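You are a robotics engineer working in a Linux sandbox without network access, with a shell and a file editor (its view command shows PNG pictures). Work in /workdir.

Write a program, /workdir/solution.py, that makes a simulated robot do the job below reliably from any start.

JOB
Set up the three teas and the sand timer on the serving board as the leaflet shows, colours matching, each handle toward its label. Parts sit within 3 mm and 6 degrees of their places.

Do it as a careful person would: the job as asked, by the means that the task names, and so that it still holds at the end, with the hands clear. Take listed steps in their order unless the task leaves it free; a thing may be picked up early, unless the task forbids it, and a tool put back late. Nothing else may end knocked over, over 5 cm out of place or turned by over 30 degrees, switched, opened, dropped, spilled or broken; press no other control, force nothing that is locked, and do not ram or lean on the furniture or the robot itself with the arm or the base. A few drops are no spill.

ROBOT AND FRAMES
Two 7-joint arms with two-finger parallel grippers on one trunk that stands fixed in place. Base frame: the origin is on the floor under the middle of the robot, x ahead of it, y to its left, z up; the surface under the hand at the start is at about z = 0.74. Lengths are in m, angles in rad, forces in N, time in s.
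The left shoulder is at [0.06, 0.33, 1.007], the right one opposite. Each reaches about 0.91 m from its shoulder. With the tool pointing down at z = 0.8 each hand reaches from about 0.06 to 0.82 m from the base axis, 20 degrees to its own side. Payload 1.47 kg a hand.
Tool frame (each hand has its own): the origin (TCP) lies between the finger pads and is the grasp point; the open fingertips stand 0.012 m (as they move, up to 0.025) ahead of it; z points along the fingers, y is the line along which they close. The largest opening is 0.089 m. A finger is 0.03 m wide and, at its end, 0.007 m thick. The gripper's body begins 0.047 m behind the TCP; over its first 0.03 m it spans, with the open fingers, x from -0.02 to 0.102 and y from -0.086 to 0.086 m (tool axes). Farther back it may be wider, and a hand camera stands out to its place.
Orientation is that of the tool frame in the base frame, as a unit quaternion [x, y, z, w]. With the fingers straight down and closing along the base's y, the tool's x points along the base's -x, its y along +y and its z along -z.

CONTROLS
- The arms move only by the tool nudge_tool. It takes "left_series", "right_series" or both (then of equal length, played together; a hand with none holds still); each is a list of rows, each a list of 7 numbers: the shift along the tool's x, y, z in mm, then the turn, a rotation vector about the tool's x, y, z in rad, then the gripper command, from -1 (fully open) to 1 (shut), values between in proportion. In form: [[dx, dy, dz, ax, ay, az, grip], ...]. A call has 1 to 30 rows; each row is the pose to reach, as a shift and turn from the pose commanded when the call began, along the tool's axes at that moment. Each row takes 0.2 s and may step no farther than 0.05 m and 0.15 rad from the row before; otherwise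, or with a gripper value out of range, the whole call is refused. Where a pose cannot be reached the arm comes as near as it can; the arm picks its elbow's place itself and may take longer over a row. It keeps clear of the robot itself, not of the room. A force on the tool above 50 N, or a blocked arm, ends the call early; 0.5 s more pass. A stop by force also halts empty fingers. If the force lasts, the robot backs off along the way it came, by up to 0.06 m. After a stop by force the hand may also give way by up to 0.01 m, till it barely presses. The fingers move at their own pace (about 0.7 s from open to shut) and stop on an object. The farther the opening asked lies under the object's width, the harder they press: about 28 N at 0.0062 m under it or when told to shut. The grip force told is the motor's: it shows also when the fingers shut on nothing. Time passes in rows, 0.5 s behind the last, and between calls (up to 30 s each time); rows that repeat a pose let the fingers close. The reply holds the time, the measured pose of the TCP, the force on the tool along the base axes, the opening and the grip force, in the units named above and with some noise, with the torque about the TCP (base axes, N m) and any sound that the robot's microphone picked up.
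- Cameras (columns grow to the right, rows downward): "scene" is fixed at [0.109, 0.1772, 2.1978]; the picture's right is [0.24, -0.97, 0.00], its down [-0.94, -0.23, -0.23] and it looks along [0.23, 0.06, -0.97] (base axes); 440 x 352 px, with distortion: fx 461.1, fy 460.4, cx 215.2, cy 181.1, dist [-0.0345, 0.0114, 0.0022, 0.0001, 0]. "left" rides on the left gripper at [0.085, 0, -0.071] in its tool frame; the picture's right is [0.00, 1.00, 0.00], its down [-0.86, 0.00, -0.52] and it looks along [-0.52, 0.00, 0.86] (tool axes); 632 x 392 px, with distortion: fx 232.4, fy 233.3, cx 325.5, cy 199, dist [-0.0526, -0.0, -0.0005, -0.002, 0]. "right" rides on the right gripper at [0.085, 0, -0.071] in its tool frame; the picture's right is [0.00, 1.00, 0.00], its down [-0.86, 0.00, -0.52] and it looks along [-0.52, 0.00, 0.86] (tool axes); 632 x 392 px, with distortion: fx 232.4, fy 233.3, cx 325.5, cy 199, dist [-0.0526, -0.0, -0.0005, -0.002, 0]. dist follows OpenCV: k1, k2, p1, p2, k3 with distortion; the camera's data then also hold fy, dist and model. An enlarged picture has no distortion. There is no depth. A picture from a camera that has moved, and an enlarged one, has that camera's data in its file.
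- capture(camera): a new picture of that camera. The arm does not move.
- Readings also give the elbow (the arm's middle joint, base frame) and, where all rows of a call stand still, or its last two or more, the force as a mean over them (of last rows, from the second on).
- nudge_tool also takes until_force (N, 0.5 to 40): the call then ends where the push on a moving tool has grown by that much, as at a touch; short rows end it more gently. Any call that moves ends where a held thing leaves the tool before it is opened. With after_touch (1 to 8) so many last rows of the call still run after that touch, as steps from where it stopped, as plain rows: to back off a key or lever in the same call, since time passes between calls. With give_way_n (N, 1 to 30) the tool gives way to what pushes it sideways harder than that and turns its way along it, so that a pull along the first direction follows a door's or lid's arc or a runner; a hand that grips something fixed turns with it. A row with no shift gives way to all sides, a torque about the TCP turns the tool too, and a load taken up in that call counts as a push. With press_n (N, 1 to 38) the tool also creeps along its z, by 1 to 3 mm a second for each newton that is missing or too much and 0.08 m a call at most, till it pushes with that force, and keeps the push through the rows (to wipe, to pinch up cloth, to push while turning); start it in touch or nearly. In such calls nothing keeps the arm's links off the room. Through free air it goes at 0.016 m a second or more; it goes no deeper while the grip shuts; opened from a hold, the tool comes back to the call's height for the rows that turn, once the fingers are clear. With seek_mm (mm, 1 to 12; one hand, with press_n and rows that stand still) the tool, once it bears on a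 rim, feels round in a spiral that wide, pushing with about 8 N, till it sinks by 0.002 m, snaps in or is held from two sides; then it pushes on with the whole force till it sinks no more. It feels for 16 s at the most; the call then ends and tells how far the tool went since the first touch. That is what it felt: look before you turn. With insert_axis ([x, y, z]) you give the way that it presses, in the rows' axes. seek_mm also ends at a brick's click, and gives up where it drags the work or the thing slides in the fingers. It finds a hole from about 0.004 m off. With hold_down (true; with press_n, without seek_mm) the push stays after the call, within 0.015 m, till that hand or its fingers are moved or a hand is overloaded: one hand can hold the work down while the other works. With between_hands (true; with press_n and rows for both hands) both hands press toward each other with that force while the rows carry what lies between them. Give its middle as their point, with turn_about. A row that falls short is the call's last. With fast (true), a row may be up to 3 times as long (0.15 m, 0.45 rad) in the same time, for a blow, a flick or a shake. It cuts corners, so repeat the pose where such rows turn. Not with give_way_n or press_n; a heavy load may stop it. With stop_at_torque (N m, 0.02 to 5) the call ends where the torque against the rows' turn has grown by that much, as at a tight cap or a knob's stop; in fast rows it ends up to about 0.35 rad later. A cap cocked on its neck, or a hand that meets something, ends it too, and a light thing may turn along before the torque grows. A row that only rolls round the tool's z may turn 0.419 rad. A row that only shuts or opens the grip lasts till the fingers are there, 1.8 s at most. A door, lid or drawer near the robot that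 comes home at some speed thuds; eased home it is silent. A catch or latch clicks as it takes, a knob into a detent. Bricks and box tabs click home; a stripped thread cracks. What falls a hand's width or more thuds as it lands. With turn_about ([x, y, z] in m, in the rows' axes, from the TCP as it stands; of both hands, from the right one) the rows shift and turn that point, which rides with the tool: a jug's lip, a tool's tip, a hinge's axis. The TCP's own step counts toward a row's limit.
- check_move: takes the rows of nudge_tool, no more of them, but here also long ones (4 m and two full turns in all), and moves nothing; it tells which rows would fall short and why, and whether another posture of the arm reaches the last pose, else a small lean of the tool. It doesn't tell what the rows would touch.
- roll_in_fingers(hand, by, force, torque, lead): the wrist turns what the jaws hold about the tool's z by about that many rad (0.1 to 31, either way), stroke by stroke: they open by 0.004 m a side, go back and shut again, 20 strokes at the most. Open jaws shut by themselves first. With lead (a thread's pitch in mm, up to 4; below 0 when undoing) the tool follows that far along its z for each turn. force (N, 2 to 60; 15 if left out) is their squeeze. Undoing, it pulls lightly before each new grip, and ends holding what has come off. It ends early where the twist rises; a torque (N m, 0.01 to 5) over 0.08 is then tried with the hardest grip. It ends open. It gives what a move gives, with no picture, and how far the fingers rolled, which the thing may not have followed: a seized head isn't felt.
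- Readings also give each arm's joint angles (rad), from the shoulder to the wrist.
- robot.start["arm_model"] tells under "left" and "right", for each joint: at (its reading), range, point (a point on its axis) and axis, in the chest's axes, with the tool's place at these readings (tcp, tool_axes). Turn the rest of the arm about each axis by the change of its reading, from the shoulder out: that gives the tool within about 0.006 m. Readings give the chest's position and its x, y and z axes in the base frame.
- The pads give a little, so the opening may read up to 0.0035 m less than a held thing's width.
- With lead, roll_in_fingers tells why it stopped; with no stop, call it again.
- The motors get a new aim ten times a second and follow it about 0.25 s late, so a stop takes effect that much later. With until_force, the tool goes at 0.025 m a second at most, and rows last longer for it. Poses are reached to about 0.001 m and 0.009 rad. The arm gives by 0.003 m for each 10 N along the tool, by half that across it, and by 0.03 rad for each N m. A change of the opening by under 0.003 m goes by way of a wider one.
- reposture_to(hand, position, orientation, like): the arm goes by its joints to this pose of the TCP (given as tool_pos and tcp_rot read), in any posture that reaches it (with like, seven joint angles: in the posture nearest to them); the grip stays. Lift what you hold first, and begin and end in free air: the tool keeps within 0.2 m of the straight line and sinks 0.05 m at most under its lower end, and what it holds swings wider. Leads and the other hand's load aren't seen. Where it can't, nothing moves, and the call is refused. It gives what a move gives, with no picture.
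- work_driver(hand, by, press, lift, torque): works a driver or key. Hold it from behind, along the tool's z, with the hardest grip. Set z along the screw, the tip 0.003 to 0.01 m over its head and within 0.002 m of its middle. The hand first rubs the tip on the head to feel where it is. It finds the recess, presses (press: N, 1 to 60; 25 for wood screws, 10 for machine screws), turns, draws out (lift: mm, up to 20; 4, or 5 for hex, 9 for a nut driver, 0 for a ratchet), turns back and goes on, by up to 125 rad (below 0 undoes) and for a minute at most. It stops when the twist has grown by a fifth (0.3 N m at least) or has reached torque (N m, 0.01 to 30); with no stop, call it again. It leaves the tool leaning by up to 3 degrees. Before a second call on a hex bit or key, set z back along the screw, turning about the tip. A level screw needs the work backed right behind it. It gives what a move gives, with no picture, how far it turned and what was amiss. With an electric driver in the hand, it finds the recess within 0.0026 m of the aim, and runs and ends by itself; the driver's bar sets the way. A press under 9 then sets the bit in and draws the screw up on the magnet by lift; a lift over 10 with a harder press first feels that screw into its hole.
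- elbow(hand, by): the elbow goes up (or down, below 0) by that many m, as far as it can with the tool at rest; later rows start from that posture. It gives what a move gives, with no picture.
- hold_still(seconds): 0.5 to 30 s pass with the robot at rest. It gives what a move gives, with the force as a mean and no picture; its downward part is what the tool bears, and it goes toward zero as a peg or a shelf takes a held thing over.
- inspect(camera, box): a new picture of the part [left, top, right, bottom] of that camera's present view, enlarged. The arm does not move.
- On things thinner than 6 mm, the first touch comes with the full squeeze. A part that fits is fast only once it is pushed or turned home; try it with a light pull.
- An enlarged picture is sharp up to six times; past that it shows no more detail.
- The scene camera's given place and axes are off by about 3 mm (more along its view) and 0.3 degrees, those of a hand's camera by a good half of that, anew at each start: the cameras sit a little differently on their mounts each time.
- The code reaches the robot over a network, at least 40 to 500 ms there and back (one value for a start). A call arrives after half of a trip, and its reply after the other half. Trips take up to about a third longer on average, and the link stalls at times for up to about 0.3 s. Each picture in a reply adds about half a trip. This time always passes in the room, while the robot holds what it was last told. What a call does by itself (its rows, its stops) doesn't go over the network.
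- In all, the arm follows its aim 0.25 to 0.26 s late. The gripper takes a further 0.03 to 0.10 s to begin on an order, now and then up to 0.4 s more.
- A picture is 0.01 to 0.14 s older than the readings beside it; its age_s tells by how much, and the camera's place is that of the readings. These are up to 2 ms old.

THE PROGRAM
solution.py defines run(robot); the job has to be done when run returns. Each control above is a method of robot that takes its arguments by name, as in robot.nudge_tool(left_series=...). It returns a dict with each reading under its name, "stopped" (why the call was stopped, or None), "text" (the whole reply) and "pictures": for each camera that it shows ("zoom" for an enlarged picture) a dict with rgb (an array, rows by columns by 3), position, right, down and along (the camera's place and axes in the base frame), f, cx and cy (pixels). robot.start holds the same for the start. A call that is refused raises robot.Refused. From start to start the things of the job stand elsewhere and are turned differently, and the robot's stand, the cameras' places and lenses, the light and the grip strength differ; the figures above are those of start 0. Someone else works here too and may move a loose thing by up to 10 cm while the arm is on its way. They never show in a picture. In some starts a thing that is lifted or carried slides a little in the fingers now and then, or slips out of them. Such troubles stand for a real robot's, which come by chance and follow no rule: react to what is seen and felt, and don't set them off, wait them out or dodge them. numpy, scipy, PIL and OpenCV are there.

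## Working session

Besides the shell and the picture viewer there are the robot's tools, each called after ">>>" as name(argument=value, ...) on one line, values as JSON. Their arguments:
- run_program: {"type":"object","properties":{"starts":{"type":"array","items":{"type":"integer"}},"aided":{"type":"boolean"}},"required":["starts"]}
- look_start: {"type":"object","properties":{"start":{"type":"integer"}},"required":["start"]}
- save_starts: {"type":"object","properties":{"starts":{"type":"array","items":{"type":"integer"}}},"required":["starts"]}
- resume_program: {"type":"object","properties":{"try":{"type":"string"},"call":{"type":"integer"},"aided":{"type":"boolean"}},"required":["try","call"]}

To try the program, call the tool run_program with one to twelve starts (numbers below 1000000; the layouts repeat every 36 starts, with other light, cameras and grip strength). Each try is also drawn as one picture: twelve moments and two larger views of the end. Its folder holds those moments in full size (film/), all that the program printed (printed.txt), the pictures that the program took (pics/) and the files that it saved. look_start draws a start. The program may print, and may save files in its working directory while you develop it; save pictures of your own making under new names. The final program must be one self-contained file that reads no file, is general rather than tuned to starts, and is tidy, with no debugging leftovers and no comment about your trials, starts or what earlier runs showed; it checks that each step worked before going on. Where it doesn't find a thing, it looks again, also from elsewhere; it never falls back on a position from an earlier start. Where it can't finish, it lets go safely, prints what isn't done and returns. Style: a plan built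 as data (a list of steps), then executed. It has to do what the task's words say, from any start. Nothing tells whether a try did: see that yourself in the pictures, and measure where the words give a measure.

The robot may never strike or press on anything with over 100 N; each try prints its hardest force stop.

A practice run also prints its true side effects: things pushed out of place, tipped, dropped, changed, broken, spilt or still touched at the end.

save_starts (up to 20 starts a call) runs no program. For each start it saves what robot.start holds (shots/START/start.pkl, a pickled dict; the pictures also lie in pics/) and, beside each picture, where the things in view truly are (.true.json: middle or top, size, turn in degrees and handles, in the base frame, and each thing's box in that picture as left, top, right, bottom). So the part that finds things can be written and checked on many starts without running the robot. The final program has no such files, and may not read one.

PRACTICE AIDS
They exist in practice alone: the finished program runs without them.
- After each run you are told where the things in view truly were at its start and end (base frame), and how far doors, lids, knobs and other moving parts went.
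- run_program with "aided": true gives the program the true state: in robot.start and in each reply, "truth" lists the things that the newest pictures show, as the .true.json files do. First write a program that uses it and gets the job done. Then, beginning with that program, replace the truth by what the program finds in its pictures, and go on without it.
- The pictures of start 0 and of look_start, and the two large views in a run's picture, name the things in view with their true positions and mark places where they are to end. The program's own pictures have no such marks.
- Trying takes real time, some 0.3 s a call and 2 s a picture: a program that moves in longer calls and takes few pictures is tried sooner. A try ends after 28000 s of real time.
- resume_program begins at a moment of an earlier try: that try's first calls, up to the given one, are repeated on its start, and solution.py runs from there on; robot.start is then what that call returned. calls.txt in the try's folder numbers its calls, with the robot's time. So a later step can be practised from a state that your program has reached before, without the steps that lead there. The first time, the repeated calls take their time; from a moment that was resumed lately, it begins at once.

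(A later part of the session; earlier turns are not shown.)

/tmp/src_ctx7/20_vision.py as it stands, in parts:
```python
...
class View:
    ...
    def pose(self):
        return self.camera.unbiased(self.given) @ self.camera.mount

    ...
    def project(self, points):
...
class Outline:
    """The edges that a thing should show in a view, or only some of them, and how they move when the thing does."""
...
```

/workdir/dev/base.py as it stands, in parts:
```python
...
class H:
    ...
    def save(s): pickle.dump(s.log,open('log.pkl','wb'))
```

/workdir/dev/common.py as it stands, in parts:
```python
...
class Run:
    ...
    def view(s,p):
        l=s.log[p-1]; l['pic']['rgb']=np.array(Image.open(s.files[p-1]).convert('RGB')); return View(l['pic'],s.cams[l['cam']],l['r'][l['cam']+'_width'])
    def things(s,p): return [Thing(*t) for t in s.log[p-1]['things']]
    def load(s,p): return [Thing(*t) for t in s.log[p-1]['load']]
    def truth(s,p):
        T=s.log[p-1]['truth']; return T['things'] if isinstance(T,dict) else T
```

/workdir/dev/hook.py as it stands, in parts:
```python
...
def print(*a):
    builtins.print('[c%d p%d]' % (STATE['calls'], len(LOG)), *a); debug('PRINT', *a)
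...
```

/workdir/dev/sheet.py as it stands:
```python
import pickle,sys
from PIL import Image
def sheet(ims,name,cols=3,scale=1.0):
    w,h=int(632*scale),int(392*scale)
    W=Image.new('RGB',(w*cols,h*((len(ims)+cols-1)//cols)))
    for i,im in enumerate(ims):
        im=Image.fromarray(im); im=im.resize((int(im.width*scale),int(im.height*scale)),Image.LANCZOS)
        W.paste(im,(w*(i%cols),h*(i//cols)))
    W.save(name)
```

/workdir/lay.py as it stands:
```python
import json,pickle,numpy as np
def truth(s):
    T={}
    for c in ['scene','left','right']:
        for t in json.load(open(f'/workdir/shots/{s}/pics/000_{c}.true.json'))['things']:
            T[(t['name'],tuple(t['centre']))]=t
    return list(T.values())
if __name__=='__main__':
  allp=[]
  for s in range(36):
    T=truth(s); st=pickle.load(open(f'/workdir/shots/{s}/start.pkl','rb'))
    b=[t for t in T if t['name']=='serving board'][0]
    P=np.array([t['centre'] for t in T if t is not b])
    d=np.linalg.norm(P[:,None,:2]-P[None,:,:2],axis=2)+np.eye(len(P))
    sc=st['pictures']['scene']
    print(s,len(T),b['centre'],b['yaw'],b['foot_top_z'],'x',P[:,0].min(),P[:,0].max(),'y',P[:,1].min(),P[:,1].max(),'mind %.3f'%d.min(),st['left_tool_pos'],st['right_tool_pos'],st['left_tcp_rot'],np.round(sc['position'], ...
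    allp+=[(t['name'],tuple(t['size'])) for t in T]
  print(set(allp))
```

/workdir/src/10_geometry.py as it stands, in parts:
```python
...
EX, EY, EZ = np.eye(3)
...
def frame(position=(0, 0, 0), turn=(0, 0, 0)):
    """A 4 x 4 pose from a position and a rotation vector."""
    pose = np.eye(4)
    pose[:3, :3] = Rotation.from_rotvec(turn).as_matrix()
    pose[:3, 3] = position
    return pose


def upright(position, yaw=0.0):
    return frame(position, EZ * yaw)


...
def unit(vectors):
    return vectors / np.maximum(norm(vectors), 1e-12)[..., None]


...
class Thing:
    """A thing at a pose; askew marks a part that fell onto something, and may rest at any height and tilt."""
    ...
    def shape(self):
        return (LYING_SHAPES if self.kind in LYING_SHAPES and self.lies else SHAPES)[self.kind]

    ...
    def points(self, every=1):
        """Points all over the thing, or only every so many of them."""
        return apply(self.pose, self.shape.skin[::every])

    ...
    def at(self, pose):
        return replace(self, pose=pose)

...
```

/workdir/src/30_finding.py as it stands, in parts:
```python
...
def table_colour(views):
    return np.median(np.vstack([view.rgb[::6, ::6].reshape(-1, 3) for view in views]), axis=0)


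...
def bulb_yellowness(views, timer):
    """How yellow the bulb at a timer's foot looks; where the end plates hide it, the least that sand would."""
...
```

>>> run_program(starts=[69,66,71,53,42,58], aided=true)

```text
start 69: the program ran to its end; ended at 3788 s after 2534 calls; force stops 0; side effects: strainer lid black on the floor; picture: runs/030_start69/film.png
truly, at the start (base frame, m): serving board middle [0.716, 0.286, 0.75], turned -91.0 degrees; glass holder middle [0.83, 0.634, 0.772], turned 114.0 degrees; tea glass middle [0.663, 0.556, 0.789], turned -83.0 degrees; black strainer middle [0.715, -0.171, 0.769], turned -98.0 degrees; black strainer lid middle [0.443, 0.5, 0.753], turned 126.0 degrees; glass holder middle [0.526, 0.637, 0.772], turned 34.0 degrees; tea glass middle [0.467, -0.138, 0.789], turned -113.0 degrees; green strainer middle [0.922, 0.491, 0.769], turned -135.0 degrees; green strainer lid middle [0.577, 0.382, 0.753], turned 156.0 degrees; glass holder middle [0.825, -0.082, 0.772], turned -77.0 degrees; tea glass middle [0.689, 0.034, 0.789], turned -33.0 degrees; pink strainer middle [0.511, 0.117, 0.769], turned -72.0 degrees; pink strainer lid middle [0.493, 0.244, 0.753], turned -5.0 degrees; sand timer middle [0.576, -0.06, 0.778], turned 15.0 degrees
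truly, at the end (base frame, m): serving board middle [0.716, 0.286, 0.75], turned -91.0 degrees; glass holder middle [0.719, 0.41, 0.784], turned -92.0 degrees; tea glass middle [0.731, 0.221, 0.817], turned 104.0 degrees; black strainer middle [0.735, 0.41, 0.85], turned -79.0 degrees; glass holder middle [0.716, 0.221, 0.784], turned -92.0 degrees; tea glass middle [0.735, 0.41, 0.817], turned -51.0 degrees; green strainer middle [0.98, 0.487, 0.766], turned -108.0 degrees; green strainer lid middle [0.577, 0.382, 0.753], turned 156.0 degrees; glass holder middle [0.718, 0.315, 0.784], turned -92.0 degrees; tea glass middle [0.734, 0.315, 0.817], turned 26.0 degrees; pink strainer middle [0.732, 0.221, 0.85], turned -53.0 degrees; pink strainer lid middle [0.731, 0.221, 0.886], turned -4.0 degrees; sand timer middle [0.729, 0.142, 0.79], turned -101.0 degrees
[c311 p58] glass on ring 2: the glass slipped out of the fingers (laid)
[c523 p98] green strainer on ring 2: the green strainer slipped out of the fingers
[c651 p124] green strainer on ring 2: a strainer is not to be seen
[c773 p148] green strainer on ring 2: a strainer is not to be seen
[c894 p172] green strainer on ring 2: a strainer is not to be seen
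[c1016 p196] green strainer on ring 2: a strainer is not to be seen
[c1137 p220] green strainer on ring 2: a strainer is not to be seen
[c1258 p244] green strainer on ring 2: a strainer is not to be seen
[c1380 p268] green strainer on ring 2: a strainer is not to be seen
[c1384 p268] GIVE UP green strainer on ring 2
[c1445 p279] black lid on ring 1: the black lid slipped out of the fingers (laid)
[c1574 p305] black lid on ring 1: a lid is not to be seen
[c1696 p329] black lid on ring 1: a lid is not to be seen
[c1817 p353] black lid on ring 1: a lid is not to be seen
[c1939 p377] black lid on ring 1: a lid is not to be seen
[c2061 p401] black lid on ring 1: a lid is not to be seen
[c2182 p425] black lid on ring 1: a lid is not to be seen
[c2303 p449] black lid on ring 1: a lid is not to be seen
[c2307 p449] GIVE UP black lid on ring 1
[c2392 p465] timer on ring 4: the timer slipped out of the fingers (laid)
[c2415 p469] timer on ring 4: the timer has its sand at the other end
[c2458 p476] timer on ring 4: the timer has its sand at the other end
[c2530 p489] not done: green strainer on ring 2
[c2530 p489] not done: black lid on ring 1

start 66: the program ran to its end; ended at 1561 s after 913 calls; force stops 0; side effects: none; picture: runs/030_start66/film.png
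truly, at the start (base frame, m): serving board middle [0.555, 0.25, 0.75], turned -90.0 degrees; glass holder middle [0.537, 0.503, 0.772], turned 170.0 degrees; tea glass middle [0.778, 0.533, 0.789], turned 76.0 degrees; black strainer middle [0.499, -0.081, 0.769], turned -105.0 degrees; black strainer lid middle [0.342, 0.405, 0.753], turned -15.0 degrees; glass holder middle [0.459, 0.683, 0.772], turned 8.0 degrees; tea glass middle [0.698, 0.131, 0.789], turned 20.0 degrees; green strainer middle [0.337, 0.542, 0.769], turned -2.0 degrees; green strainer lid middle [0.399, 0.264, 0.753], turned 37.0 degrees; glass holder middle [0.536, -0.214, 0.772], turned -123.0 degrees; tea glass middle [0.732, -0.1, 0.789], turned -76.0 degrees; pink strainer middle [0.417, 0.037, 0.769], turned -40.0 degrees; pink strainer lid middle [0.697, 0.394, 0.753], turned 164.0 degrees; sand timer middle [0.423, -0.088, 0.778], turned 26.0 degrees
truly, at the end (base frame, m): serving board middle [0.555, 0.25, 0.75], turned -90.0 degrees; glass holder middle [0.557, 0.374, 0.784], turned -90.0 degrees; tea glass middle [0.573, 0.28, 0.817], turned 6.0 degrees; black strainer middle [0.571, 0.374, 0.85], turned -55.0 degrees; black strainer lid middle [0.571, 0.375, 0.886], turned 97.0 degrees; glass holder middle [0.557, 0.28, 0.784], turned -90.0 degrees; tea glass middle [0.572, 0.374, 0.817], turned 49.0 degrees; green strainer middle [0.573, 0.28, 0.85], turned -72.0 degrees; green strainer lid middle [0.573, 0.28, 0.886], turned 37.0 degrees; glass holder middle [0.556, 0.185, 0.784], turned -90.0 degrees; tea glass middle [0.572, 0.185, 0.817], turned 84.0 degrees; pink strainer middle [0.572, 0.185, 0.85], turned -30.0 degrees; pink strainer lid middle [0.572, 0.186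, 0.886], turned 114.0 degrees; sand timer middle [0.572, 0.106, 0.79], turned 37.0 degrees
[c293 p54] glass on ring 3: the glass slipped out of the fingers (laid)
[c543 p103] black lid on ring 1: the black lid slipped out of the fingers (laid)
[c769 p146] timer on ring 4: the timer slipped out of the fingers (laid)
[c790 p150] timer on ring 4: the timer has its sand at the other end

start 71: the program ran to its end; ended at 1843 s after 1019 calls; force stops 0; side effects: none; picture: runs/030_start71/film.png
truly, at the start (base frame, m): serving board middle [0.587, 0.118, 0.75], turned -103.0 degrees; glass holder middle [0.546, 0.541, 0.772], turned -14.0 degrees; tea glass middle [0.438, 0.484, 0.789], turned 91.0 degrees; black strainer middle [0.502, -0.279, 0.769], turned 162.0 degrees; black strainer lid middle [0.399, 0.332, 0.753], turned -12.0 degrees; glass holder middle [0.667, 0.416, 0.772], turned 55.0 degrees; tea glass middle [0.493, -0.129, 0.789], turned -67.0 degrees; green strainer middle [0.5, 0.366, 0.769], turned -39.0 degrees; green strainer lid middle [0.397, -0.034, 0.753], turned 72.0 degrees; glass holder middle [0.546, -0.393, 0.772], turned 75.0 degrees; tea glass middle [0.644, -0.204, 0.789], turned 143.0 degrees; pink strainer middle [0.417, 0.078, 0.769], turned -71.0 degrees; pink strainer lid middle [0.298, 0.203, 0.753], turned 150.0 degrees; sand timer middle [0.333, -0.123, 0.778], turned 6.0 degrees
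truly, at the end (base frame, m): serving board middle [0.587, 0.118, 0.75], turned -103.0 degrees; glass holder middle [0.617, 0.24, 0.784], turned -103.0 degrees; tea glass middle [0.632, 0.236, 0.817], turned 58.0 degrees; black strainer middle [0.632, 0.236, 0.85], turned -161.0 degrees; black strainer lid middle [0.632, 0.236, 0.886], turned 115.0 degrees; glass holder middle [0.595, 0.146, 0.784], turned -102.0 degrees; tea glass middle [0.589, 0.05, 0.817], turned 171.0 degrees; green strainer middle [0.611, 0.143, 0.85], turned -73.0 degrees; green strainer lid middle [0.61, 0.143, 0.886], turned 99.0 degrees; glass holder middle [0.573, 0.053, 0.784], turned -102.0 degrees; tea glass middle [0.61, 0.143, 0.817], turned 170.0 degrees; pink strainer middle [0.588, 0.051, 0.85], turned -74.0 degrees; pink strainer lid middle [0.588, 0.051, 0.886], turned 117.0 degrees; sand timer middle [0.571, -0.026, 0.79], turned -172.0 degrees
[c108 p19] holder on ring 1: the holder is not where it was
[c287 p51] glass on ring 2: the glass slipped out of the fingers (laid)
[c580 p106] black lid on ring 1: the black lid slipped out of the fingers (laid)
[c679 p124] black lid on ring 1: the black lid is not where it was
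[c874 p157] timer on ring 4: the timer slipped out of the fingers (laid)
[c901 p161] timer on ring 4: the timer has its sand at the other end

start 53: the program ran to its end; ended at 1228 s after 646 calls; force stops 0; side effects: none; picture: runs/030_start53/film.png
truly, at the start (base frame, m): serving board middle [0.675, 0.168, 0.75], turned -95.0 degrees; glass holder middle [0.498, 0.361, 0.772], turned 53.0 degrees; tea glass middle [0.887, 0.412, 0.789], turned -178.0 degrees; black strainer middle [0.517, -0.156, 0.769], turned 32.0 degrees; black strainer lid middle [0.551, 0.467, 0.753], turned 23.0 degrees; glass holder middle [0.738, 0.463, 0.772], turned -60.0 degrees; tea glass middle [0.638, -0.074, 0.789], turned 68.0 degrees; green strainer middle [0.65, 0.587, 0.769], turned -165.0 degrees; green strainer lid middle [0.422, 0.102, 0.753], turned -87.0 degrees; glass holder middle [0.82, -0.208, 0.772], turned -3.0 degrees; tea glass middle [0.669, -0.171, 0.789], turned -35.0 degrees; pink strainer middle [0.532, 0.057, 0.769], turned -120.0 degrees; pink strainer lid middle [0.474, 0.262, 0.753], turned 172.0 degrees; sand timer middle [0.705, -0.263, 0.778], turned -156.0 degrees
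truly, at the end (base frame, m): serving board middle [0.675, 0.168, 0.75], turned -95.0 degrees; glass holder middle [0.679, 0.198, 0.784], turned -95.0 degrees; tea glass middle [0.703, 0.291, 0.817], turned 137.0 degrees; black strainer middle [0.703, 0.292, 0.85], turned 77.0 degrees; black strainer lid middle [0.703, 0.292, 0.886], turned 178.0 degrees; glass holder middle [0.687, 0.293, 0.784], turned -96.0 degrees; tea glass middle [0.695, 0.196, 0.817], turned 124.0 degrees; green strainer middle [0.694, 0.195, 0.85], turned 139.0 degrees; green strainer lid middle [0.694, 0.196, 0.886], turned -73.0 degrees; glass holder middle [0.67, 0.103, 0.784], turned -96.0 degrees; tea glass middle [0.686, 0.101, 0.817], turned 10.0 degrees; pink strainer middle [0.685, 0.102, 0.85], turned -126.0 degrees; pink strainer lid middle [0.686, 0.102, 0.886], turned 166.0 degrees; sand timer middle [0.677, 0.024, 0.79], turned 21.0 degrees
[c425 p83] black lid on ring 1: the black lid slipped out of the fingers (laid)
[c579 p113] timer on ring 4: the timer slipped out of the fingers (laid)

start 42: the program ran to its end; ended at 1322 s after 782 calls; force stops 0; side effects: none; picture: runs/030_start42/film.png
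truly, at the start (base frame, m): serving board middle [0.656, 0.065, 0.75], turned 68.0 degrees; glass holder middle [0.798, 0.34, 0.772], turned 65.0 degrees; tea glass middle [0.506, 0.437, 0.789], turned -81.0 degrees; black strainer middle [0.395, -0.066, 0.769], turned -99.0 degrees; black strainer lid middle [0.441, 0.224, 0.753], turned 90.0 degrees; glass holder middle [0.61, 0.458, 0.772], turned -54.0 degrees; tea glass middle [0.792, -0.251, 0.789], turned -71.0 degrees; green strainer middle [0.424, 0.31, 0.769], turned -67.0 degrees; green strainer lid middle [0.453, 0.147, 0.753], turned -69.0 degrees; glass holder middle [0.559, -0.382, 0.772], turned -71.0 degrees; tea glass middle [0.625, -0.276, 0.789], turned 38.0 degrees; pink strainer middle [0.531, -0.202, 0.769], turned -101.0 degrees; pink strainer lid middle [0.457, 0.054, 0.753], turned 74.0 degrees; sand timer middle [0.407, -0.18, 0.778], turned -42.0 degrees
truly, at the end (base frame, m): serving board middle [0.656, 0.065, 0.75], turned 68.0 degrees; glass holder middle [0.644, 0.037, 0.784], turned 68.0 degrees; tea glass middle [0.666, 0.131, 0.817], turned -73.0 degrees; black strainer middle [0.593, -0.045, 0.85], turned -110.0 degrees; black strainer lid middle [0.594, -0.045, 0.886], turned 79.0 degrees; glass holder middle [0.679, 0.126, 0.784], turned 68.0 degrees; tea glass middle [0.63, 0.043, 0.817], turned -44.0 degrees; green strainer middle [0.63, 0.044, 0.85], turned -70.0 degrees; green strainer lid middle [0.63, 0.043, 0.886], turned -61.0 degrees; glass holder middle [0.608, -0.051, 0.784], turned 68.0 degrees; tea glass middle [0.594, -0.045, 0.817], turned 56.0 degrees; pink strainer middle [0.666, 0.13, 0.85], turned -93.0 degrees; pink strainer lid middle [0.666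, 0.13, 0.886], turned 142.0 degrees; sand timer middle [0.695, 0.204, 0.79], turned -70.0 degrees
[c113 p18] holder on ring 1: the holder slipped out of the fingers
[c497 p95] pink lid on ring 3: the pink lid slipped out of the fingers (laid)
[c587 p110] timer on ring 4: the timer slipped out of the fingers
[c654 p122] timer on ring 4: the timer slipped out of the fingers

start 58: the program ran to its end; ended at 1285 s after 642 calls; force stops 0; side effects: none; picture: runs/030_start58/film.png
truly, at the start (base frame, m): serving board middle [0.627, 0.281, 0.75], turned -85.0 degrees; glass holder middle [0.661, 0.554, 0.772], turned 40.0 degrees; tea glass middle [0.763, 0.691, 0.789], turned 137.0 degrees; black strainer middle [0.467, 0.121, 0.769], turned -149.0 degrees; black strainer lid middle [0.51, 0.532, 0.753], turned 88.0 degrees; glass holder middle [0.477, 0.72, 0.772], turned -172.0 degrees; tea glass middle [0.737, -0.008, 0.789], turned 108.0 degrees; green strainer middle [0.406, 0.57, 0.769], turned 146.0 degrees; green strainer lid middle [0.639, 0.004, 0.753], turned -35.0 degrees; glass holder middle [0.763, -0.151, 0.772], turned -166.0 degrees; tea glass middle [0.594, -0.116, 0.789], turned 165.0 degrees; pink strainer middle [0.495, -0.151, 0.769], turned 46.0 degrees; pink strainer lid middle [0.469, 0.447, 0.753], turned 179.0 degrees; sand timer middle [0.424, 0.206, 0.778], turned -32.0 degrees
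truly, at the end (base frame, m): serving board middle [0.627, 0.281, 0.75], turned -85.0 degrees; glass holder middle [0.618, 0.406, 0.784], turned -86.0 degrees; tea glass middle [0.634, 0.407, 0.817], turned 82.0 degrees; black strainer middle [0.634, 0.407, 0.85], turned -94.0 degrees; black strainer lid middle [0.634, 0.408, 0.886], turned 72.0 degrees; glass holder middle [0.626, 0.311, 0.784], turned -86.0 degrees; tea glass middle [0.648, 0.217, 0.817], turned 93.0 degrees; green strainer middle [0.641, 0.313, 0.85], turned 101.0 degrees; green strainer lid middle [0.64, 0.313, 0.886], turned -11.0 degrees; glass holder middle [0.633, 0.217, 0.784], turned -85.0 degrees; tea glass middle [0.642, 0.312, 0.817], turned -120.0 degrees; pink strainer middle [0.649, 0.217, 0.85], turned 71.0 degrees; pink strainer lid middle [0.649, 0.218, 0.886], turned 144.0 degrees; sand timer middle [0.654, 0.138, 0.79], turned 70.0 degrees
[c490 p101] timer on ring 4: the timer slipped out of the fingers (laid)
[c511 p105] timer on ring 4: the timer has its sand at the other end
[c599 p118] timer on ring 4: the timer is not where it was
```

```bash
cd /workdir && for s in 69 66 71 53 42 58; do echo == $s; grep -E "INJECT|fallen|relay|PRINT|SOUND|STOP|SHORT" runs/030_start$s/debug.txt | head -40 | cut -c1-200; done; grep -n "green strainer on ring 2 left" -A30 runs/030_start69/debug.txt | head -50 | cut -c1-220
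```

```text
== 69
[c91 p16 t143] relay holder left cost 2.5 tilt 30 [0.816 0.628 0.74 ] [0.493 0.339 0.74 ] lean 0 grip 30
[c154 p28 t265] relay holder right cost 2.7 tilt 30 [ 0.84  -0.078  0.74 ] [0.508 0.011 0.74 ] lean 0 grip 30
[c311 p58 t549] INJECT laid glass
[c311 p58 t549] PRINT glass on ring 2: the glass slipped out of the fingers (laid)
[c359 p68 t601]    seek fallen glass on ring 2
[c359 p68 t601]    fallen glass [0.618 0.209 0.767] lean 88 False
[c359 p68 t601]       truth fallen est-true [ 0.52 -0.25 -0.05] tilt 88 
[c390 p74 t669] relay glass left cost 15.2 tilt 80 [0.619 0.258 0.765] [0.57  0.54  0.765] lean 88 grip 68
[c426 p79 t751] relay glass left cost 2.4 tilt -35 [0.569 0.539 0.765] [0.553 0.518 0.74 ] lean 0 grip 68
[c523 p98 t914] PRINT green strainer on ring 2: the green strainer slipped out of the fingers
[c572 p108 t967]    seek fallen green strainer on ring 2
[c651 p124 t1082] PRINT green strainer on ring 2: a strainer is not to be seen
[c693 p132 t1131]    seek fallen green strainer on ring 2
[c773 p148 t1249] PRINT green strainer on ring 2: a strainer is not to be seen
[c815 p156 t1297]    seek fallen green strainer on ring 2
[c894 p172 t1415] PRINT green strainer on ring 2: a strainer is not to be seen
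[c936 p180 t1463]    seek fallen green strainer on ring 2
[c1016 p196 t1580] PRINT green strainer on ring 2: a strainer is not to be seen
[c1058 p204 t1628]    seek fallen green strainer on ring 2
[c1137 p220 t1740] PRINT green strainer on ring 2: a strainer is not to be seen
[c1179 p228 t1786]    seek fallen green strainer on ring 2
[c1258 p244 t1896] PRINT green strainer on ring 2: a strainer is not to be seen
[c1300 p252 t1943]    seek fallen green strainer on ring 2
[c1380 p268 t2053] PRINT green strainer on ring 2: a strainer is not to be seen
[c1384 p268 t2062] PRINT GIVE UP green strainer on ring 2
[c1445 p279 t2172] INJECT laid black lid
[c1445 p279 t2172] PRINT black lid on ring 1: the black lid slipped out of the fingers (laid)
[c1495 p289 t2226]    seek fallen black lid on ring 1
[c1574 p305 t2347] PRINT black lid on ring 1: a lid is not to be seen
[c1616 p313 t2398]    seek fallen black lid on ring 1
[c1696 p329 t2521] PRINT black lid on ring 1: a lid is not to be seen
[c1738 p337 t2571]    seek fallen black lid on ring 1
[c1817 p353 t2696] PRINT black lid on ring 1: a lid is not to be seen
[c1859 p361 t2747]    seek fallen black lid on ring 1
[c1939 p377 t2865] PRINT black lid on ring 1: a lid is not to be seen
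[c1981 p385 t2916]    seek fallen black lid on ring 1
[c2061 p401 t3036] PRINT black lid on ring 1: a lid is not to be seen
[c2103 p409 t3087]    seek fallen black lid on ring 1
[c2182 p425 t3208] PRINT black lid on ring 1: a lid is not to be seen
[c2224 p433 t3260]    seek fallen black lid on ring 1
== 66
[c293 p54 t469] INJECT laid glass
[c293 p54 t469] PRINT glass on ring 3: the glass slipped out of the fingers (laid)
[c341 p64 t521]    seek fallen glass on ring 3
[c341 p64 t521]    fallen glass [0.446 0.373 0.767] lean 88 False
[c341 p64 t521]       truth fallen est-true [-0.413  0.395  0.946] tilt 88 
[c341 p64 t521] relay glass left cost 15.2 tilt 80 [0.445 0.422 0.765] [0.495 0.599 0.765] lean 88 grip 68
[c375 p69 t612] relay glass left cost 2.3 tilt -35 [0.495 0.599 0.765] [0.449 0.577 0.74 ] lean 0 grip 68
[c543 p103 t900] INJECT laid black lid
[c543 p103 t900] PRINT black lid on ring 1: the black lid slipped out of the fingers (laid)
[c593 p113 t952]    seek fallen black lid on ring 1
[c593 p113 t952]    fallen black lid [0.309 0.313 0.754] lean 141 False
[c593 p113 t952]       truth fallen est-true [-0.29  0.1   0.46] tilt 141 
[c593 p113 t952] relay black lid left cost 3.9 tilt -85 [0.302 0.307 0.765] [0.382 0.524 0.77 ] lean 50 grip -15
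[c734 p141 t1219] relay timer right cost 14.0 tilt -50 [0.418 0.378 0.756] [0.389 0.354 0.74 ] lean 0 grip 54
[c769 p146 t1307] INJECT laid timer
[c769 p146 t1307] PRINT timer on ring 4: the timer slipped out of the fingers (laid)
[c790 p150 t1335] PRINT timer on ring 4: the timer has its sand at the other end
[c794 p150 t1343] relay timer left cost 23.7 tilt 120 [0.396 0.341 0.816] [0.35  0.547 0.77 ] lean 90 grip -21
[c826 p155 t1422] relay timer left cost 3.8 tilt -45 [0.349 0.547 0.756] [0.374 0.518 0.74 ] lean 0 grip 54
== 71
[c108 p19 t176] PRINT holder on ring 1: the holder is not where it was
[c287 p51 t482] INJECT laid glass
[c287 p51 t482] PRINT glass on ring 2: the glass slipped out of the fingers (laid)
[c337 p61 t539]    seek fallen glass on ring 2
[c337 p61 t539]    fallen glass [0.491 0.143 0.767] lean 88 False
[c337 p61 t539]       truth fallen est-true [-0.065 -0.741 -0.054] tilt 88 
[c361 p67 t595] relay glass left cost 16.1 tilt -80 [0.501 0.191 0.765] [0.54  0.45  0.765] lean 88 grip 26
[c401 p72 t682] relay glass left cost 2.3 tilt -35 [0.54  0.451 0.765] [0.419 0.219 0.74 ] lean 0 grip 68
[c580 p106 t1015] INJECT laid black lid
[c580 p106 t1015] PRINT black lid on ring 1: the black lid slipped out of the fingers (laid)
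[c630 p116 t1072]    seek fallen black lid on ring 1
[c630 p116 t1072]    fallen black lid [0.371 0.418 0.754] lean 141 False
[c630 p116 t1072]       truth fallen est-true [0.08 0.59 0.46] tilt 141 
[c630 p116 t1072] relay black lid left cost 3.5 tilt -80 [0.37  0.426 0.765] [0.366 0.092 0.77 ] lean 50 grip -15
[c679 p124 t1189] PRINT black lid on ring 1: the black lid is not where it was
[c807 p147 t1415] relay timer left cost 11.8 tilt 70 [0.373 0.214 0.756] [0.335 0.085 0.756] lean 90 grip 54
[c839 p152 t1504] relay timer right cost 2.7 tilt -35 [0.334 0.085 0.756] [ 0.374 -0.064  0.74 ] lean 0 grip 54
[c874 p157 t1577] INJECT laid timer
[c874 p157 t1577] PRINT timer on ring 4: the timer slipped out of the fingers (laid)
[c901 p161 t1615] PRINT timer on ring 4: the timer has its sand at the other end
[c905 p161 t1624] relay timer right cost 22.6 tilt -120 [ 0.374 -0.064  0.816] [0.335 0.085 0.77 ] lean 90 grip -21
[c935 p166 t1701] relay timer right cost 2.7 tilt -35 [0.335 0.085 0.756] [ 0.374 -0.064  0.74 ] lean 0 grip 54
== 53
[c159 p30 t291] relay holder right cost 3.0 tilt 30 [ 0.821 -0.192  0.74 ] [0.523 0.175 0.74 ] lean 0 grip 30
[c425 p83 t816] INJECT laid black lid
[c425 p83 t816] PRINT black lid on ring 1: the black lid slipped out of the fingers (laid)
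[c548 p108 t1040] relay timer right cost 3.1 tilt -35 [0.44  0.144 0.756] [0.463 0.13  0.74 ] lean 0 grip 54
[c579 p113 t1107] INJECT laid timer
[c579 p113 t1107] PRINT timer on ring 4: the timer slipped out of the fingers (laid)
== 42
[c113 p18 t190] PRINT holder on ring 1: the holder slipped out of the fingers
[c497 p95 t832] INJECT laid pink lid
[c497 p95 t832] PRINT pink lid on ring 3: the pink lid slipped out of the fingers (laid)
[c571 p108 t951] relay timer left cost 2.7 tilt -35 [0.478 0.244 0.756] [0.463 0.309 0.74 ] lean 0 grip 54
[c587 p110 t982] PRINT timer on ring 4: the timer slipped out of the fingers
[c636 p120 t1036]    seek fallen timer on ring 4
[c636 p120 t1036]    fallen timer [0.442 0.211 0.756] lean 90 False
[c636 p120 t1036]       truth fallen est-true [0.369 0.728 0.   ] tilt 90 
[c636 p120 t1036] relay timer left cost 2.8 tilt -35 [0.414 0.185 0.756] [0.463 0.309 0.74 ] lean 0 grip 54
[c654 p122 t1100] PRINT timer on ring 4: the timer slipped out of the fingers
[c707 p132 t1161]    seek fallen timer on ring 4
[c707 p132 t1161]    fallen timer [0.441 0.211 0.756] lean 90 False
[c707 p132 t1161]       truth fallen est-true [0.67 0.62 0.  ] tilt 90 
[c707 p132 t1161] relay timer left cost 2.8 tilt -35 [0.409 0.19  0.756] [0.463 0.309 0.74 ] lean 0 grip 54
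== 58
[c457 p96 t893] relay timer left cost 4.8 tilt -45 [0.439 0.353 0.756] [0.449 0.458 0.74 ] lean 0 grip 54
[c490 p101 t962] INJECT laid timer
[c490 p101 t962] PRINT timer on ring 4: the timer slipped out of the fingers (laid)
[c511 p105 t992] PRINT timer on ring 4: the timer has its sand at the other end
[c515 p105 t1002] relay timer left cost 22.6 tilt 120 [0.448 0.458 0.816] [0.473 0.429 0.77 ] lean 90 grip -21
[c545 p110 t1091] relay timer left cost 2.7 tilt -35 [0.473 0.429 0.756] [0.449 0.458 0.74 ] lean 0 grip 54
[c599 p118 t1203] PRINT timer on ring 4: the timer is not where it was
251:[c513 p96 t896] green strainer on ring 2 left cost 15.5 tilt 55 [0.922 0.492 0.74 ]
252- [c518 p97 t904]       green strainer moved [ 0.09 -0.3 ] score 0.82 share 1.00
253- [c520 p98 t907]       green strainer moved [-0.22  0.03] score 0.80 share 1.00
254-[c520 p98 t907]       truth pre-grasp est-true [-0.39  0.42  0.5 ] tilt 0 
255-[c522 p98 t912]    gripped 0.0519 pose err [0.08 0.08 0.31]
256-[c523 p98 t914] TEXT ["left joints allow a turn about the tool's z of: [2.618, -4.189]", 'stopped in row 9 (left hand): the held thing left the tool; the commanded pose is now the measured one']
257-[c523 p98 t914] PRINT green strainer on ring 2: the green strainer slipped out of the fingers
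258-[c525 p98 t917]    missing [('strainer', 'green')]
259-[c572 p108 t967]    seek fallen green strainer on ring 2
260- [c572 p108 t967]       cand [0.964 0.488 0.766] lean 78 score 0.11 False
261- [c572 p108 t967]       cand [0.973 0.481 0.766] lean 78 score 0.19 False
262- [c572 p108 t967]       cand [0.972 0.493 0.766] lean 78 score 0.21 False
263- [c572 p108 t967]       cand [0.975 0.49  0.766] lean 78 score 0.22 False
264- [c572 p108 t967]       cand [0.975 0.481 0.766] lean 78 score 0.20 False
265- [c572 p108 t967]       cand [0.982 0.486 0.766] lean 79 score 0.22 False
266- [c572 p108 t967]       cand [0.974 0.489 0.766] lean 79 score 0.23 False
267- [c572 p108 t967]       cand [0.972 0.493 0.766] lean 78 score 0.20 False
268- [c572 p108 t967]       cand [0.973 0.489 0.766] lean 78 score 0.30 False
269- [c572 p108 t967]       cand [0.974 0.483 0.766] lean 78 score 0.23 False
270- [c572 p108 t967]       cand [0.773 0.449 0.78 ] lean 6 score 0.10 True
271- [c572 p108 t967]       cand [0.973 0.429 0.758] lean 81 score 0.13 True
272- [c572 p108 t967]       cand [0.963 0.43  0.757] lean 82 score 0.14 True
273- [c572 p108 t967]       cand [0.968 0.428 0.766] lean 78 score 0.13 False
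274- [c572 p108 t967]       cand [0.967 0.43  0.77 ] lean 68 score 0.18 True
275- [c572 p108 t967]       cand [0.966 0.43  0.771] lean 68 score 0.18 True
276- [c572 p108 t967]       cand [0.775 0.457 0.79 ] lean 84 score 0.16 True
277- [c572 p108 t967]       cand [0.976 0.431 0.766] lean 78 score 0.08 False
278- [c572 p108 t967]       cand [0.967 0.43  0.771] lean 68 score 0.18 True
279- [c572 p108 t967]       cand [0.775 0.458 0.788] lean 84 score 0.17 True
280-[c572 p108 t967]    seek everywhere
281-[c606 p116 t1027]    seek everywhere
```

View /workdir/runs/030_start69/film.png

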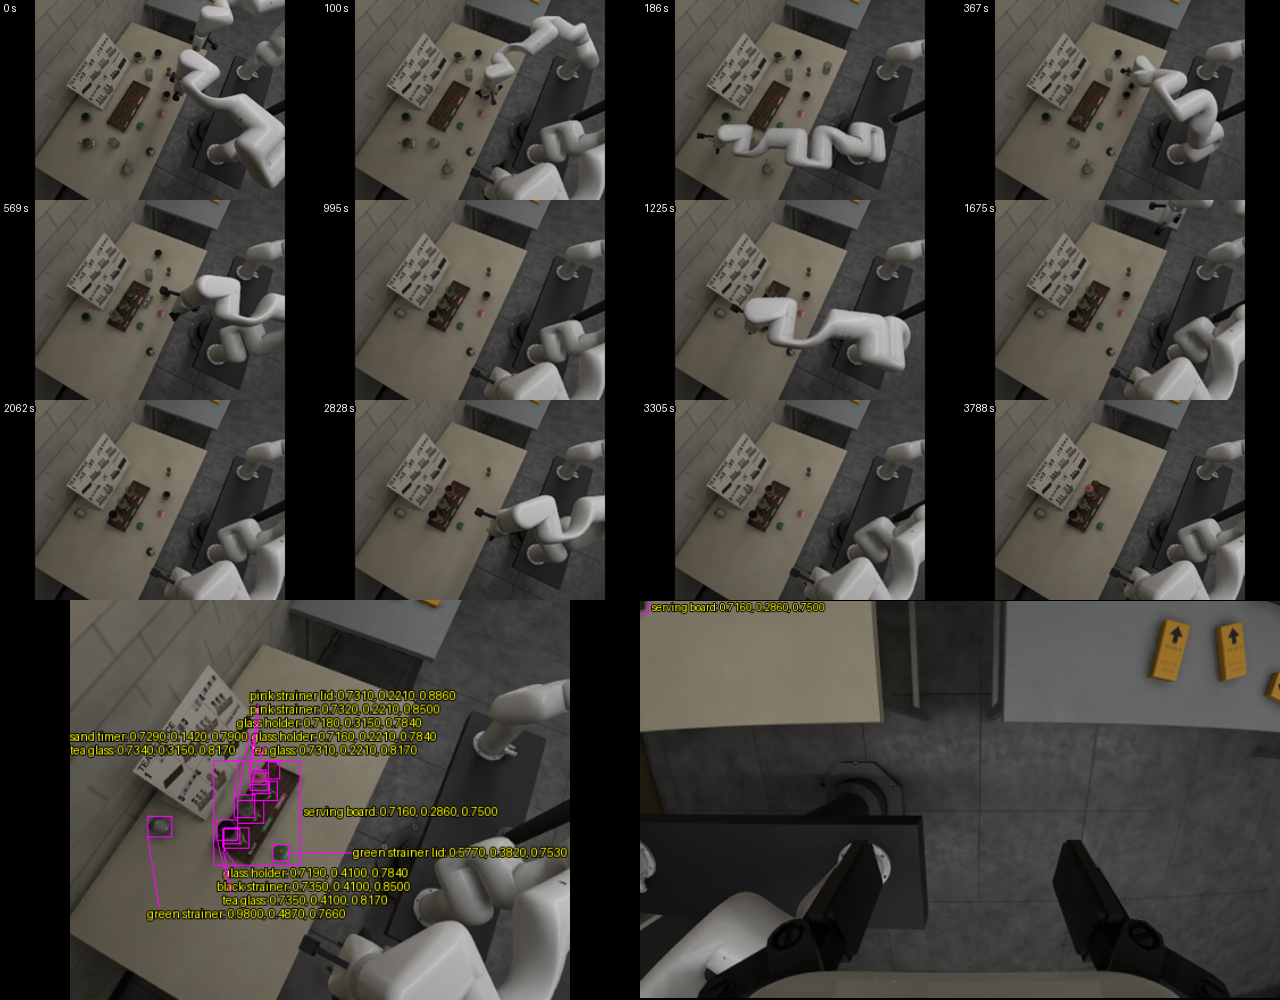

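```bash
cd /workdir && sed -n '/INJECT laid timer/,$p' runs/030_start53/debug.txt | cut -c1-200 | head -40; grep -n "def bulb_yellowness" -A32 src/30_finding.py; cat dev/show.py
```

```text
[c579 p113 t1107] INJECT laid timer
[c579 p113 t1107] PRINT timer on ring 4: the timer slipped out of the fingers (laid)
[c581 p113 t1111]    missing [('timer', None)]
[c592 p115 t1128] timer on ring 4 right cost 0.4 tilt 20 [0.464 0.13  0.74 ]
 [c602 p116 t1145]       timer moved [-0.07  0.3 ] score 0.77 share 1.00
 [c604 p117 t1148]       timer moved [ 0.05 -0.6 ] score 0.78 share 1.00
[c604 p117 t1148]       truth pre-grasp est-true [-0.22 -0.16  0.  ] tilt 180 
[c606 p117 t1154]    gripped 0.0315 pose err [-0.33  0.32 -0.12]
[c608 p118 t1157]    in hand w 0.0315 [-0.4   0.16 -0.28] pitch -0.2 0.73
[c608 p118 t1157]       truth in hand est-true [-0.16 -0.4  -0.59] tilt 180 
 [c611 p119 t1161]       board moved [-1.07 -0.21] score 0.83 share 0.31
 [c611 p119 t1161]       board moved [-0.01 -0.06] score 0.83 share 0.32
[c615 p120 t1168]    in hand w 0.0315 [ 0.04  0.03 -0.17] pitch 0.1 0.56
[c615 p120 t1168]       truth in hand est-true [-0.01  0.08  0.22] tilt 180 
 [c615 p120 t1168]       board moved [ 0.797 -0.314] score 0.66 share 0.15
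[c616 p120 t1172]    entry err [-1.05 -0.1  10.07]
[c618 p120 t1177]    touch [ 0.12  1.02 -0.42] stop
[c620 p120 t1181]    touch [ 0.452 -0.782 -0.247] stop
[c622 p120 t1185]    touch [ 0.05  0.6  -0.53] stop
 [c625 p121 t1189]       timer moved [-0.29 -0.38] score 0.69 share 1.00
[c626 p121 t1191]    seated True vs ring [-0.24  0.22  0.  ] turn 0.0
[c626 p121 t1191]       truth seated est-true [ 0.26 -0.22 -0.  ] tilt 180 
[c640 p123 t1215]      final timer [-0.32 -1.21  0.  ] 0.64
[c640 p123 t1215]      final pink lid [ 1.3  -0.08  0.  ] 0.88
[c640 p123 t1215]      final green lid [0.68 0.27 0.  ] 0.87
[c640 p123 t1215]      final black lid [ 0.86 -0.44  0.  ] 0.76
[c640 p123 t1215]    seek board [0.674 0.168 0.74 ] []
[c646 p123 t1228] cpu 144.782702672
138:def bulb_yellowness(views, timer):
139-    """How yellow the bulb at a timer's foot looks; where the end plates hide it, the least that sand would."""
140-    rgb = np.zeros((0, 3))
141-    for view in views:
142-        x, y, z = unit(apply(inverse(timer.pose), view.eye) - TIMER_SAND.mean(axis=0))
143-        if -0.5 < z < 0.94:
144-            rgb = np.vstack([rgb, view.colours(apply(timer.pose @ upright((0, 0, 0), np.arctan2(y, x)), TIMER_SAND))])
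145-    if not len(rgb):
146-        return SAND_YELLOWNESS
147-    _, green, blue = np.median(rgb, axis=0) / table_colour(views)
148-    return green / blue
149-
150-
151-def right_way_round(views, timer):
152-    """The timer itself, or the same with its ends swapped, so that the end with the sand is its foot."""
153-    swapped = timer.at(timer.pose @ frame(EZ * timer.shape.height, EX * np.pi))
154-    return max(timer, swapped, key=lambda end: bulb_yellowness(views, end))
155-
156-
157-def oriented(views, part):
158-    """A holder turned to where its handle shows, a lying timer to where its sand does."""
159-    if part.kind == "timer" and part.lies:
160-        return right_way_round(views, part)
161-    return fit_handle(views, part)[0] if part.kind == "holder" else part
162-
163-
164-def faintest_landmark(views, part, others):
165-    return min(match(views, part, others, lambda _: circle(r * MM, z * MM)) for r, z in LANDMARKS[part.kind])
166-
167-
168-def find_parts(chart, wanted, known):
169-    """Standing parts for as many of the wanted (kind, colour) pairs as show clear of the known things."""
170-    wanted, candidates = list(wanted), []
from common import *
def show(items,path='/workdir/v/a.png',cols=2,gain=1.2):
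    ims=[]
    for R,p,mark in items:
        v=R.view(p); T=R.things(p); L=R.load(p)
        im=draw(v,(L+[t for t in T if t and t.kind in mark]) if mark is not None else [],[t for t in T+L if t],gain=gain)
        ims.append(cv2.resize(im,(632,392)))
    while len(ims)%cols: ims.append(ims[0]*0)
    Image.fromarray(np.vstack([np.hstack(ims[i:i+cols]) for i in range(0,len(ims),cols)])).save(path)
if __name__=='__main__':
    R=Run(sys.argv[1]); show([(R,int(a.rstrip('m')),('holder','glass','strainer','lid','timer','board') if a.endswith('m') else None) for a in sys.argv[2:]])
```

```bash
cd /workdir/dev && python show.py 030_start53 114 115 116 117 118 121 && grep -n "SAND" ../src/*.py && python - <<'E'
from common import *
R=Run('030_start53')
for p in (114,115,116,117):
    v=R.view(p); t=[t for t in R.things(117) if t.kind=='timer'][0]; sw=t.at(t.pose @ frame(EZ * t.shape.height, EX * np.pi))
    print(p,bulb_yellowness([v],t),bulb_yellowness([v],sw),unit(v.eye-t.middle),table_colour([v]))
E
```

```text
../src/30_finding.py:10:TIMER_SAND, SAND_YELLOWNESS = grid((2, -5, 12), (6, 5, 18), 1) * MM, 1.16
../src/30_finding.py:142:        x, y, z = unit(apply(inverse(timer.pose), view.eye) - TIMER_SAND.mean(axis=0))
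../src/30_finding.py:144:            rgb = np.vstack([rgb, view.colours(apply(timer.pose @ upright((0, 0, 0), np.arctan2(y, x)), TIMER_SAND))])
../src/30_finding.py:146:        return SAND_YELLOWNESS
114 1.16 1.16 [-0.1351 -0.1231  0.9832] [122. 107.  85.]
115 1.16 1.16 [-0.1368  0.1315  0.9818] [111.  97.  78.]
116 1.16 1.16 [0.2195 0.1356 0.9661] [105.  91.  73.]
117 1.16 1.16 [0.2456 0.1615 0.9558] [86. 74. 59.]
```

View /workdir/v/a.png

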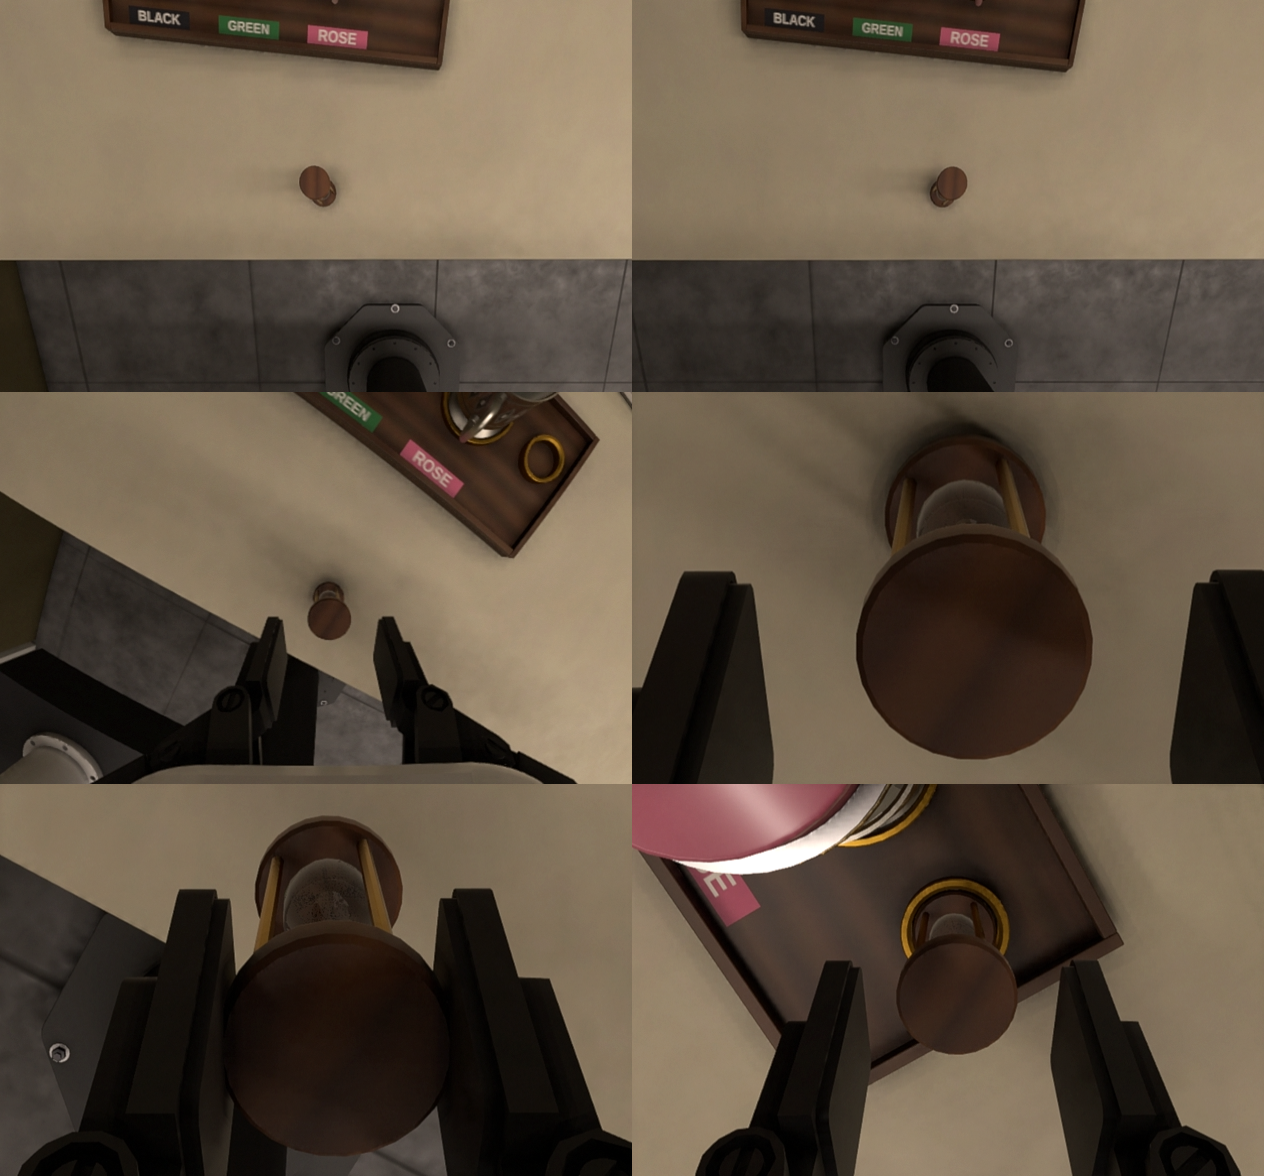

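```bash
cd /workdir && for s in 69 66 71 53 42 58; do echo == $s; grep "truth seated" runs/030_start$s/debug.txt | awk '{for(i=1;i<=NF;i++) if($i=="tilt") printf "%s ",$(i+1)}'; echo; done; sed -n '/INJECT laid timer/,$p' runs/030_start69/debug.txt | grep -E "PRINT|relay|truth" | cut -c1-200; cd dev; cat > t52.py <<'E'
from common import *
from multiprocessing import Pool
def work(d):
    out=[]
    try: R=Run(d)
    except Exception as e: return out
    for p,l in enumerate(R.log,1):
        T=l['truth']
        if not T: continue
        T=[t for t in R.truth(p) if t['name']=='sand timer']
        if not T or T[0]['tilt'] not in (0,180) or abs(T[0]['centre'][2]-.778)>.002: continue
        t=Thing('timer',upright((*T[0]['centre'][:2],.74))); v=R.view(p)
        px=v.project(t.points(40))
        if (px<0).any() or (px>v.size).any(): continue
        oth=[x for x in R.things(p)+R.load(p) if x and x.kind!='timer']
        if Outline(v,t,oth).share<.9: continue
        sw=t.at(t.pose @ frame(EZ * t.shape.height, EX * np.pi))
        if T[0]['tilt']==180: t,sw=sw,t
        out.append((d,p,T[0]['tilt'],unit(v.eye-t.middle)[2],np.ptp(px,axis=0).min(),bulb_yellowness([v],t),bulb_yellowness([v],sw)))
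    return out
ds=[os.path.basename(d) for d in sorted(glob.glob('/workdir/runs/0[23]*')) if os.path.exists(d+'/log.pkl') and os.path.basename(d)[:3] in ('030','028','027','025','024')]
A=sum(Pool(2).map(work,ds),[]); pickle.dump(A,open('/tmp/sand.pkl','wb'))
for lo,hi in ((0,.5),(.5,.6),(.6,.7),(.7,.8),(.8,.87),(.87,.91),(.91,.94),(.94,1)):
  for tilt in (0,180):
    a=np.array([x[5:] for x in A if lo<=x[3]<hi and x[2]==tilt])
    if len(a): print(lo,hi,tilt,len(a),'sand',np.percentile(a[:,0],[0,5,50]),'other',np.percentile(a[:,1],[50,95,100]),'wrong',(a[:,0]<a[:,1]).sum())
E
OMP_NUM_THREADS=1 python t52.py
```

```text
== 69
0 0 0 0 0 0 0 0 0 180 
== 66
0 0 0 0 0 0 0 0 0 0 0 0 0 
== 71
0 0 0 0 0 0 0 0 0 0 0 0 0 
== 53
0 0 0 0 0 0 0 0 0 0 0 0 180 
== 42
0 0 0 0 0 0 0 0 0 0 0 0 0 
== 58
0 0 0 0 0 0 0 0 0 0 0 0 0 
[c2392 p465 t3538] PRINT timer on ring 4: the timer slipped out of the fingers (laid)
[c2415 p469 t3566] PRINT timer on ring 4: the timer has its sand at the other end
[c2419 p469 t3574] relay timer left cost 22.6 tilt -120 [0.48  0.473 0.816] [0.522 0.259 0.77 ] lean 90 grip -21
[c2427 p471 t3598]       truth pre-grasp est-true [ 0.19  0.44 -0.  ] tilt 180 
[c2431 p472 t3607]       truth in hand est-true [0.11 0.57 0.07] tilt 180 
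[c2440 p474 t3619]       truth in hand est-true [-0.141  0.818  0.515] tilt 92 
[c2447 p474 t3639] relay timer left cost 3.2 tilt -35 [0.522 0.259 0.756] [0.493 0.175 0.74 ] lean 0 grip 54
[c2458 p476 t3657] PRINT timer on ring 4: the timer has its sand at the other end
[c2462 p476 t3668] relay timer left cost 3.6 tilt -40 [0.465 0.209 0.756] [0.493 0.175 0.74 ] lean 0 grip 54
[c2471 p478 t3689]       truth pre-grasp est-true [-0.866  0.581  0.   ] tilt 90 
[c2475 p479 t3696]       truth in hand est-true [-1.83  0.56 -3.9 ] tilt 90 
[c2485 p481 t3708]       truth in hand est-true [-1.55  0.4  -1.32] tilt 179 
[c2498 p483 t3733]       truth pre-grasp est-true [0.53 0.14 0.  ] tilt 180 
[c2502 p484 t3740]       truth in hand est-true [0.35 0.12 0.08] tilt 180 
[c2513 p486 t3756]       truth in hand est-true [ 0.03 -0.56 -0.03] tilt 180 
[c2520 p487 t3768]       truth seated est-true [-0.14 -0.51 -0.  ] tilt 180 
[c2530 p489 t3779] PRINT not done: green strainer on ring 2
[c2530 p489 t3779] PRINT not done: black lid on ring 1
0 0.5 0 24 sand [1.2944 1.2977 1.4706] other [1.0611 1.483  1.5417] wrong 1
0.5 0.6 0 16 sand [1.3091 1.3158 1.4336] other [1.16   1.2778 1.4547] wrong 1
0.6 0.7 0 11 sand [1.2843 1.2878 1.3472] other [1.16 1.16 1.16] wrong 0
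0.7 0.8 0 33 sand [1.2411 1.2468 1.5211] other [1.16 1.16 1.16] wrong 0
0.8 0.87 0 138 sand [1.2539 1.2794 1.4352] other [1.16 1.16 1.16] wrong 0
0.8 0.87 180 10 sand [1.16 1.16 1.16] other [1.0264 1.1889 1.1971] wrong 2
0.87 0.91 0 53 sand [1.2082 1.2542 1.3539] other [1.16 1.16 1.16] wrong 0
0.87 0.91 180 6 sand [1.16 1.16 1.16] other [1.0527 1.1998 1.2316] wrong 1
0.91 0.94 0 65 sand [1.16   1.16   1.3368] other [1.16 1.16 1.16] wrong 0
0.94 1 0 165 sand [1.16 1.16 1.16] other [1.16 1.16 1.16] wrong 0
0.94 1 180 18 sand [1.16 1.16 1.16] other [1.16 1.16 1.16] wrong 0
```

```bash
cd /workdir/dev && cat > t53.py <<'E'
from common import *
A=pickle.load(open('/tmp/sand.pkl','rb'))
items=[('030_start69',476),('030_start69',478),('030_start69',475)]+[x[:2] for x in A if x[5]<x[6]+.03 and x[3]<.91][:6]+[x[:2] for x in A if x[3]<.7 and x[4]>25][:7]+[x[:2] for x in A if .8<x[3]<.9 and x[4]>100][::9][:4]+[x[:2] for x in A if x[2]==180 and x[3]<.9][::3][:4]
ims=[]; Rs={}
for d,p in items:
    R=Rs.get(d) or Rs.setdefault(d,Run(d)); v=R.view(p); T=[t for t in R.truth(p) if t['name']=='sand timer'][0]
    c=v.project(np.array([T['centre']]))[0]; r=abs(v.project(np.array([T['centre']])+v.pose[:3,0]*.05 if hasattr(v,'pose') else np.array([T['centre']])+[0,.05,0])[0]-c).max()
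    M=np.array([[105/r,0,105-c[0]*105/r],[0,105/r,105-c[1]*105/r]]); im=cv2.warpAffine(np.clip(v.rgb*1.4,0,255).astype('u1'),M,(210,210),flags=cv2.INTER_CUBIC)
    cv2.putText(im,f'{d[:3]}_{d[-2:]} p{p} t{T["tilt"]}',(2,12),0,.45,(255,255,255)); ims.append(im)
while len(ims)%6: ims.append(ims[0]*0)
Image.fromarray(np.vstack([np.hstack(ims[i:i+6]) for i in range(0,len(ims),6)])).save('/workdir/v/a.png')
E
python t53.py
```

```text
(no output)
```

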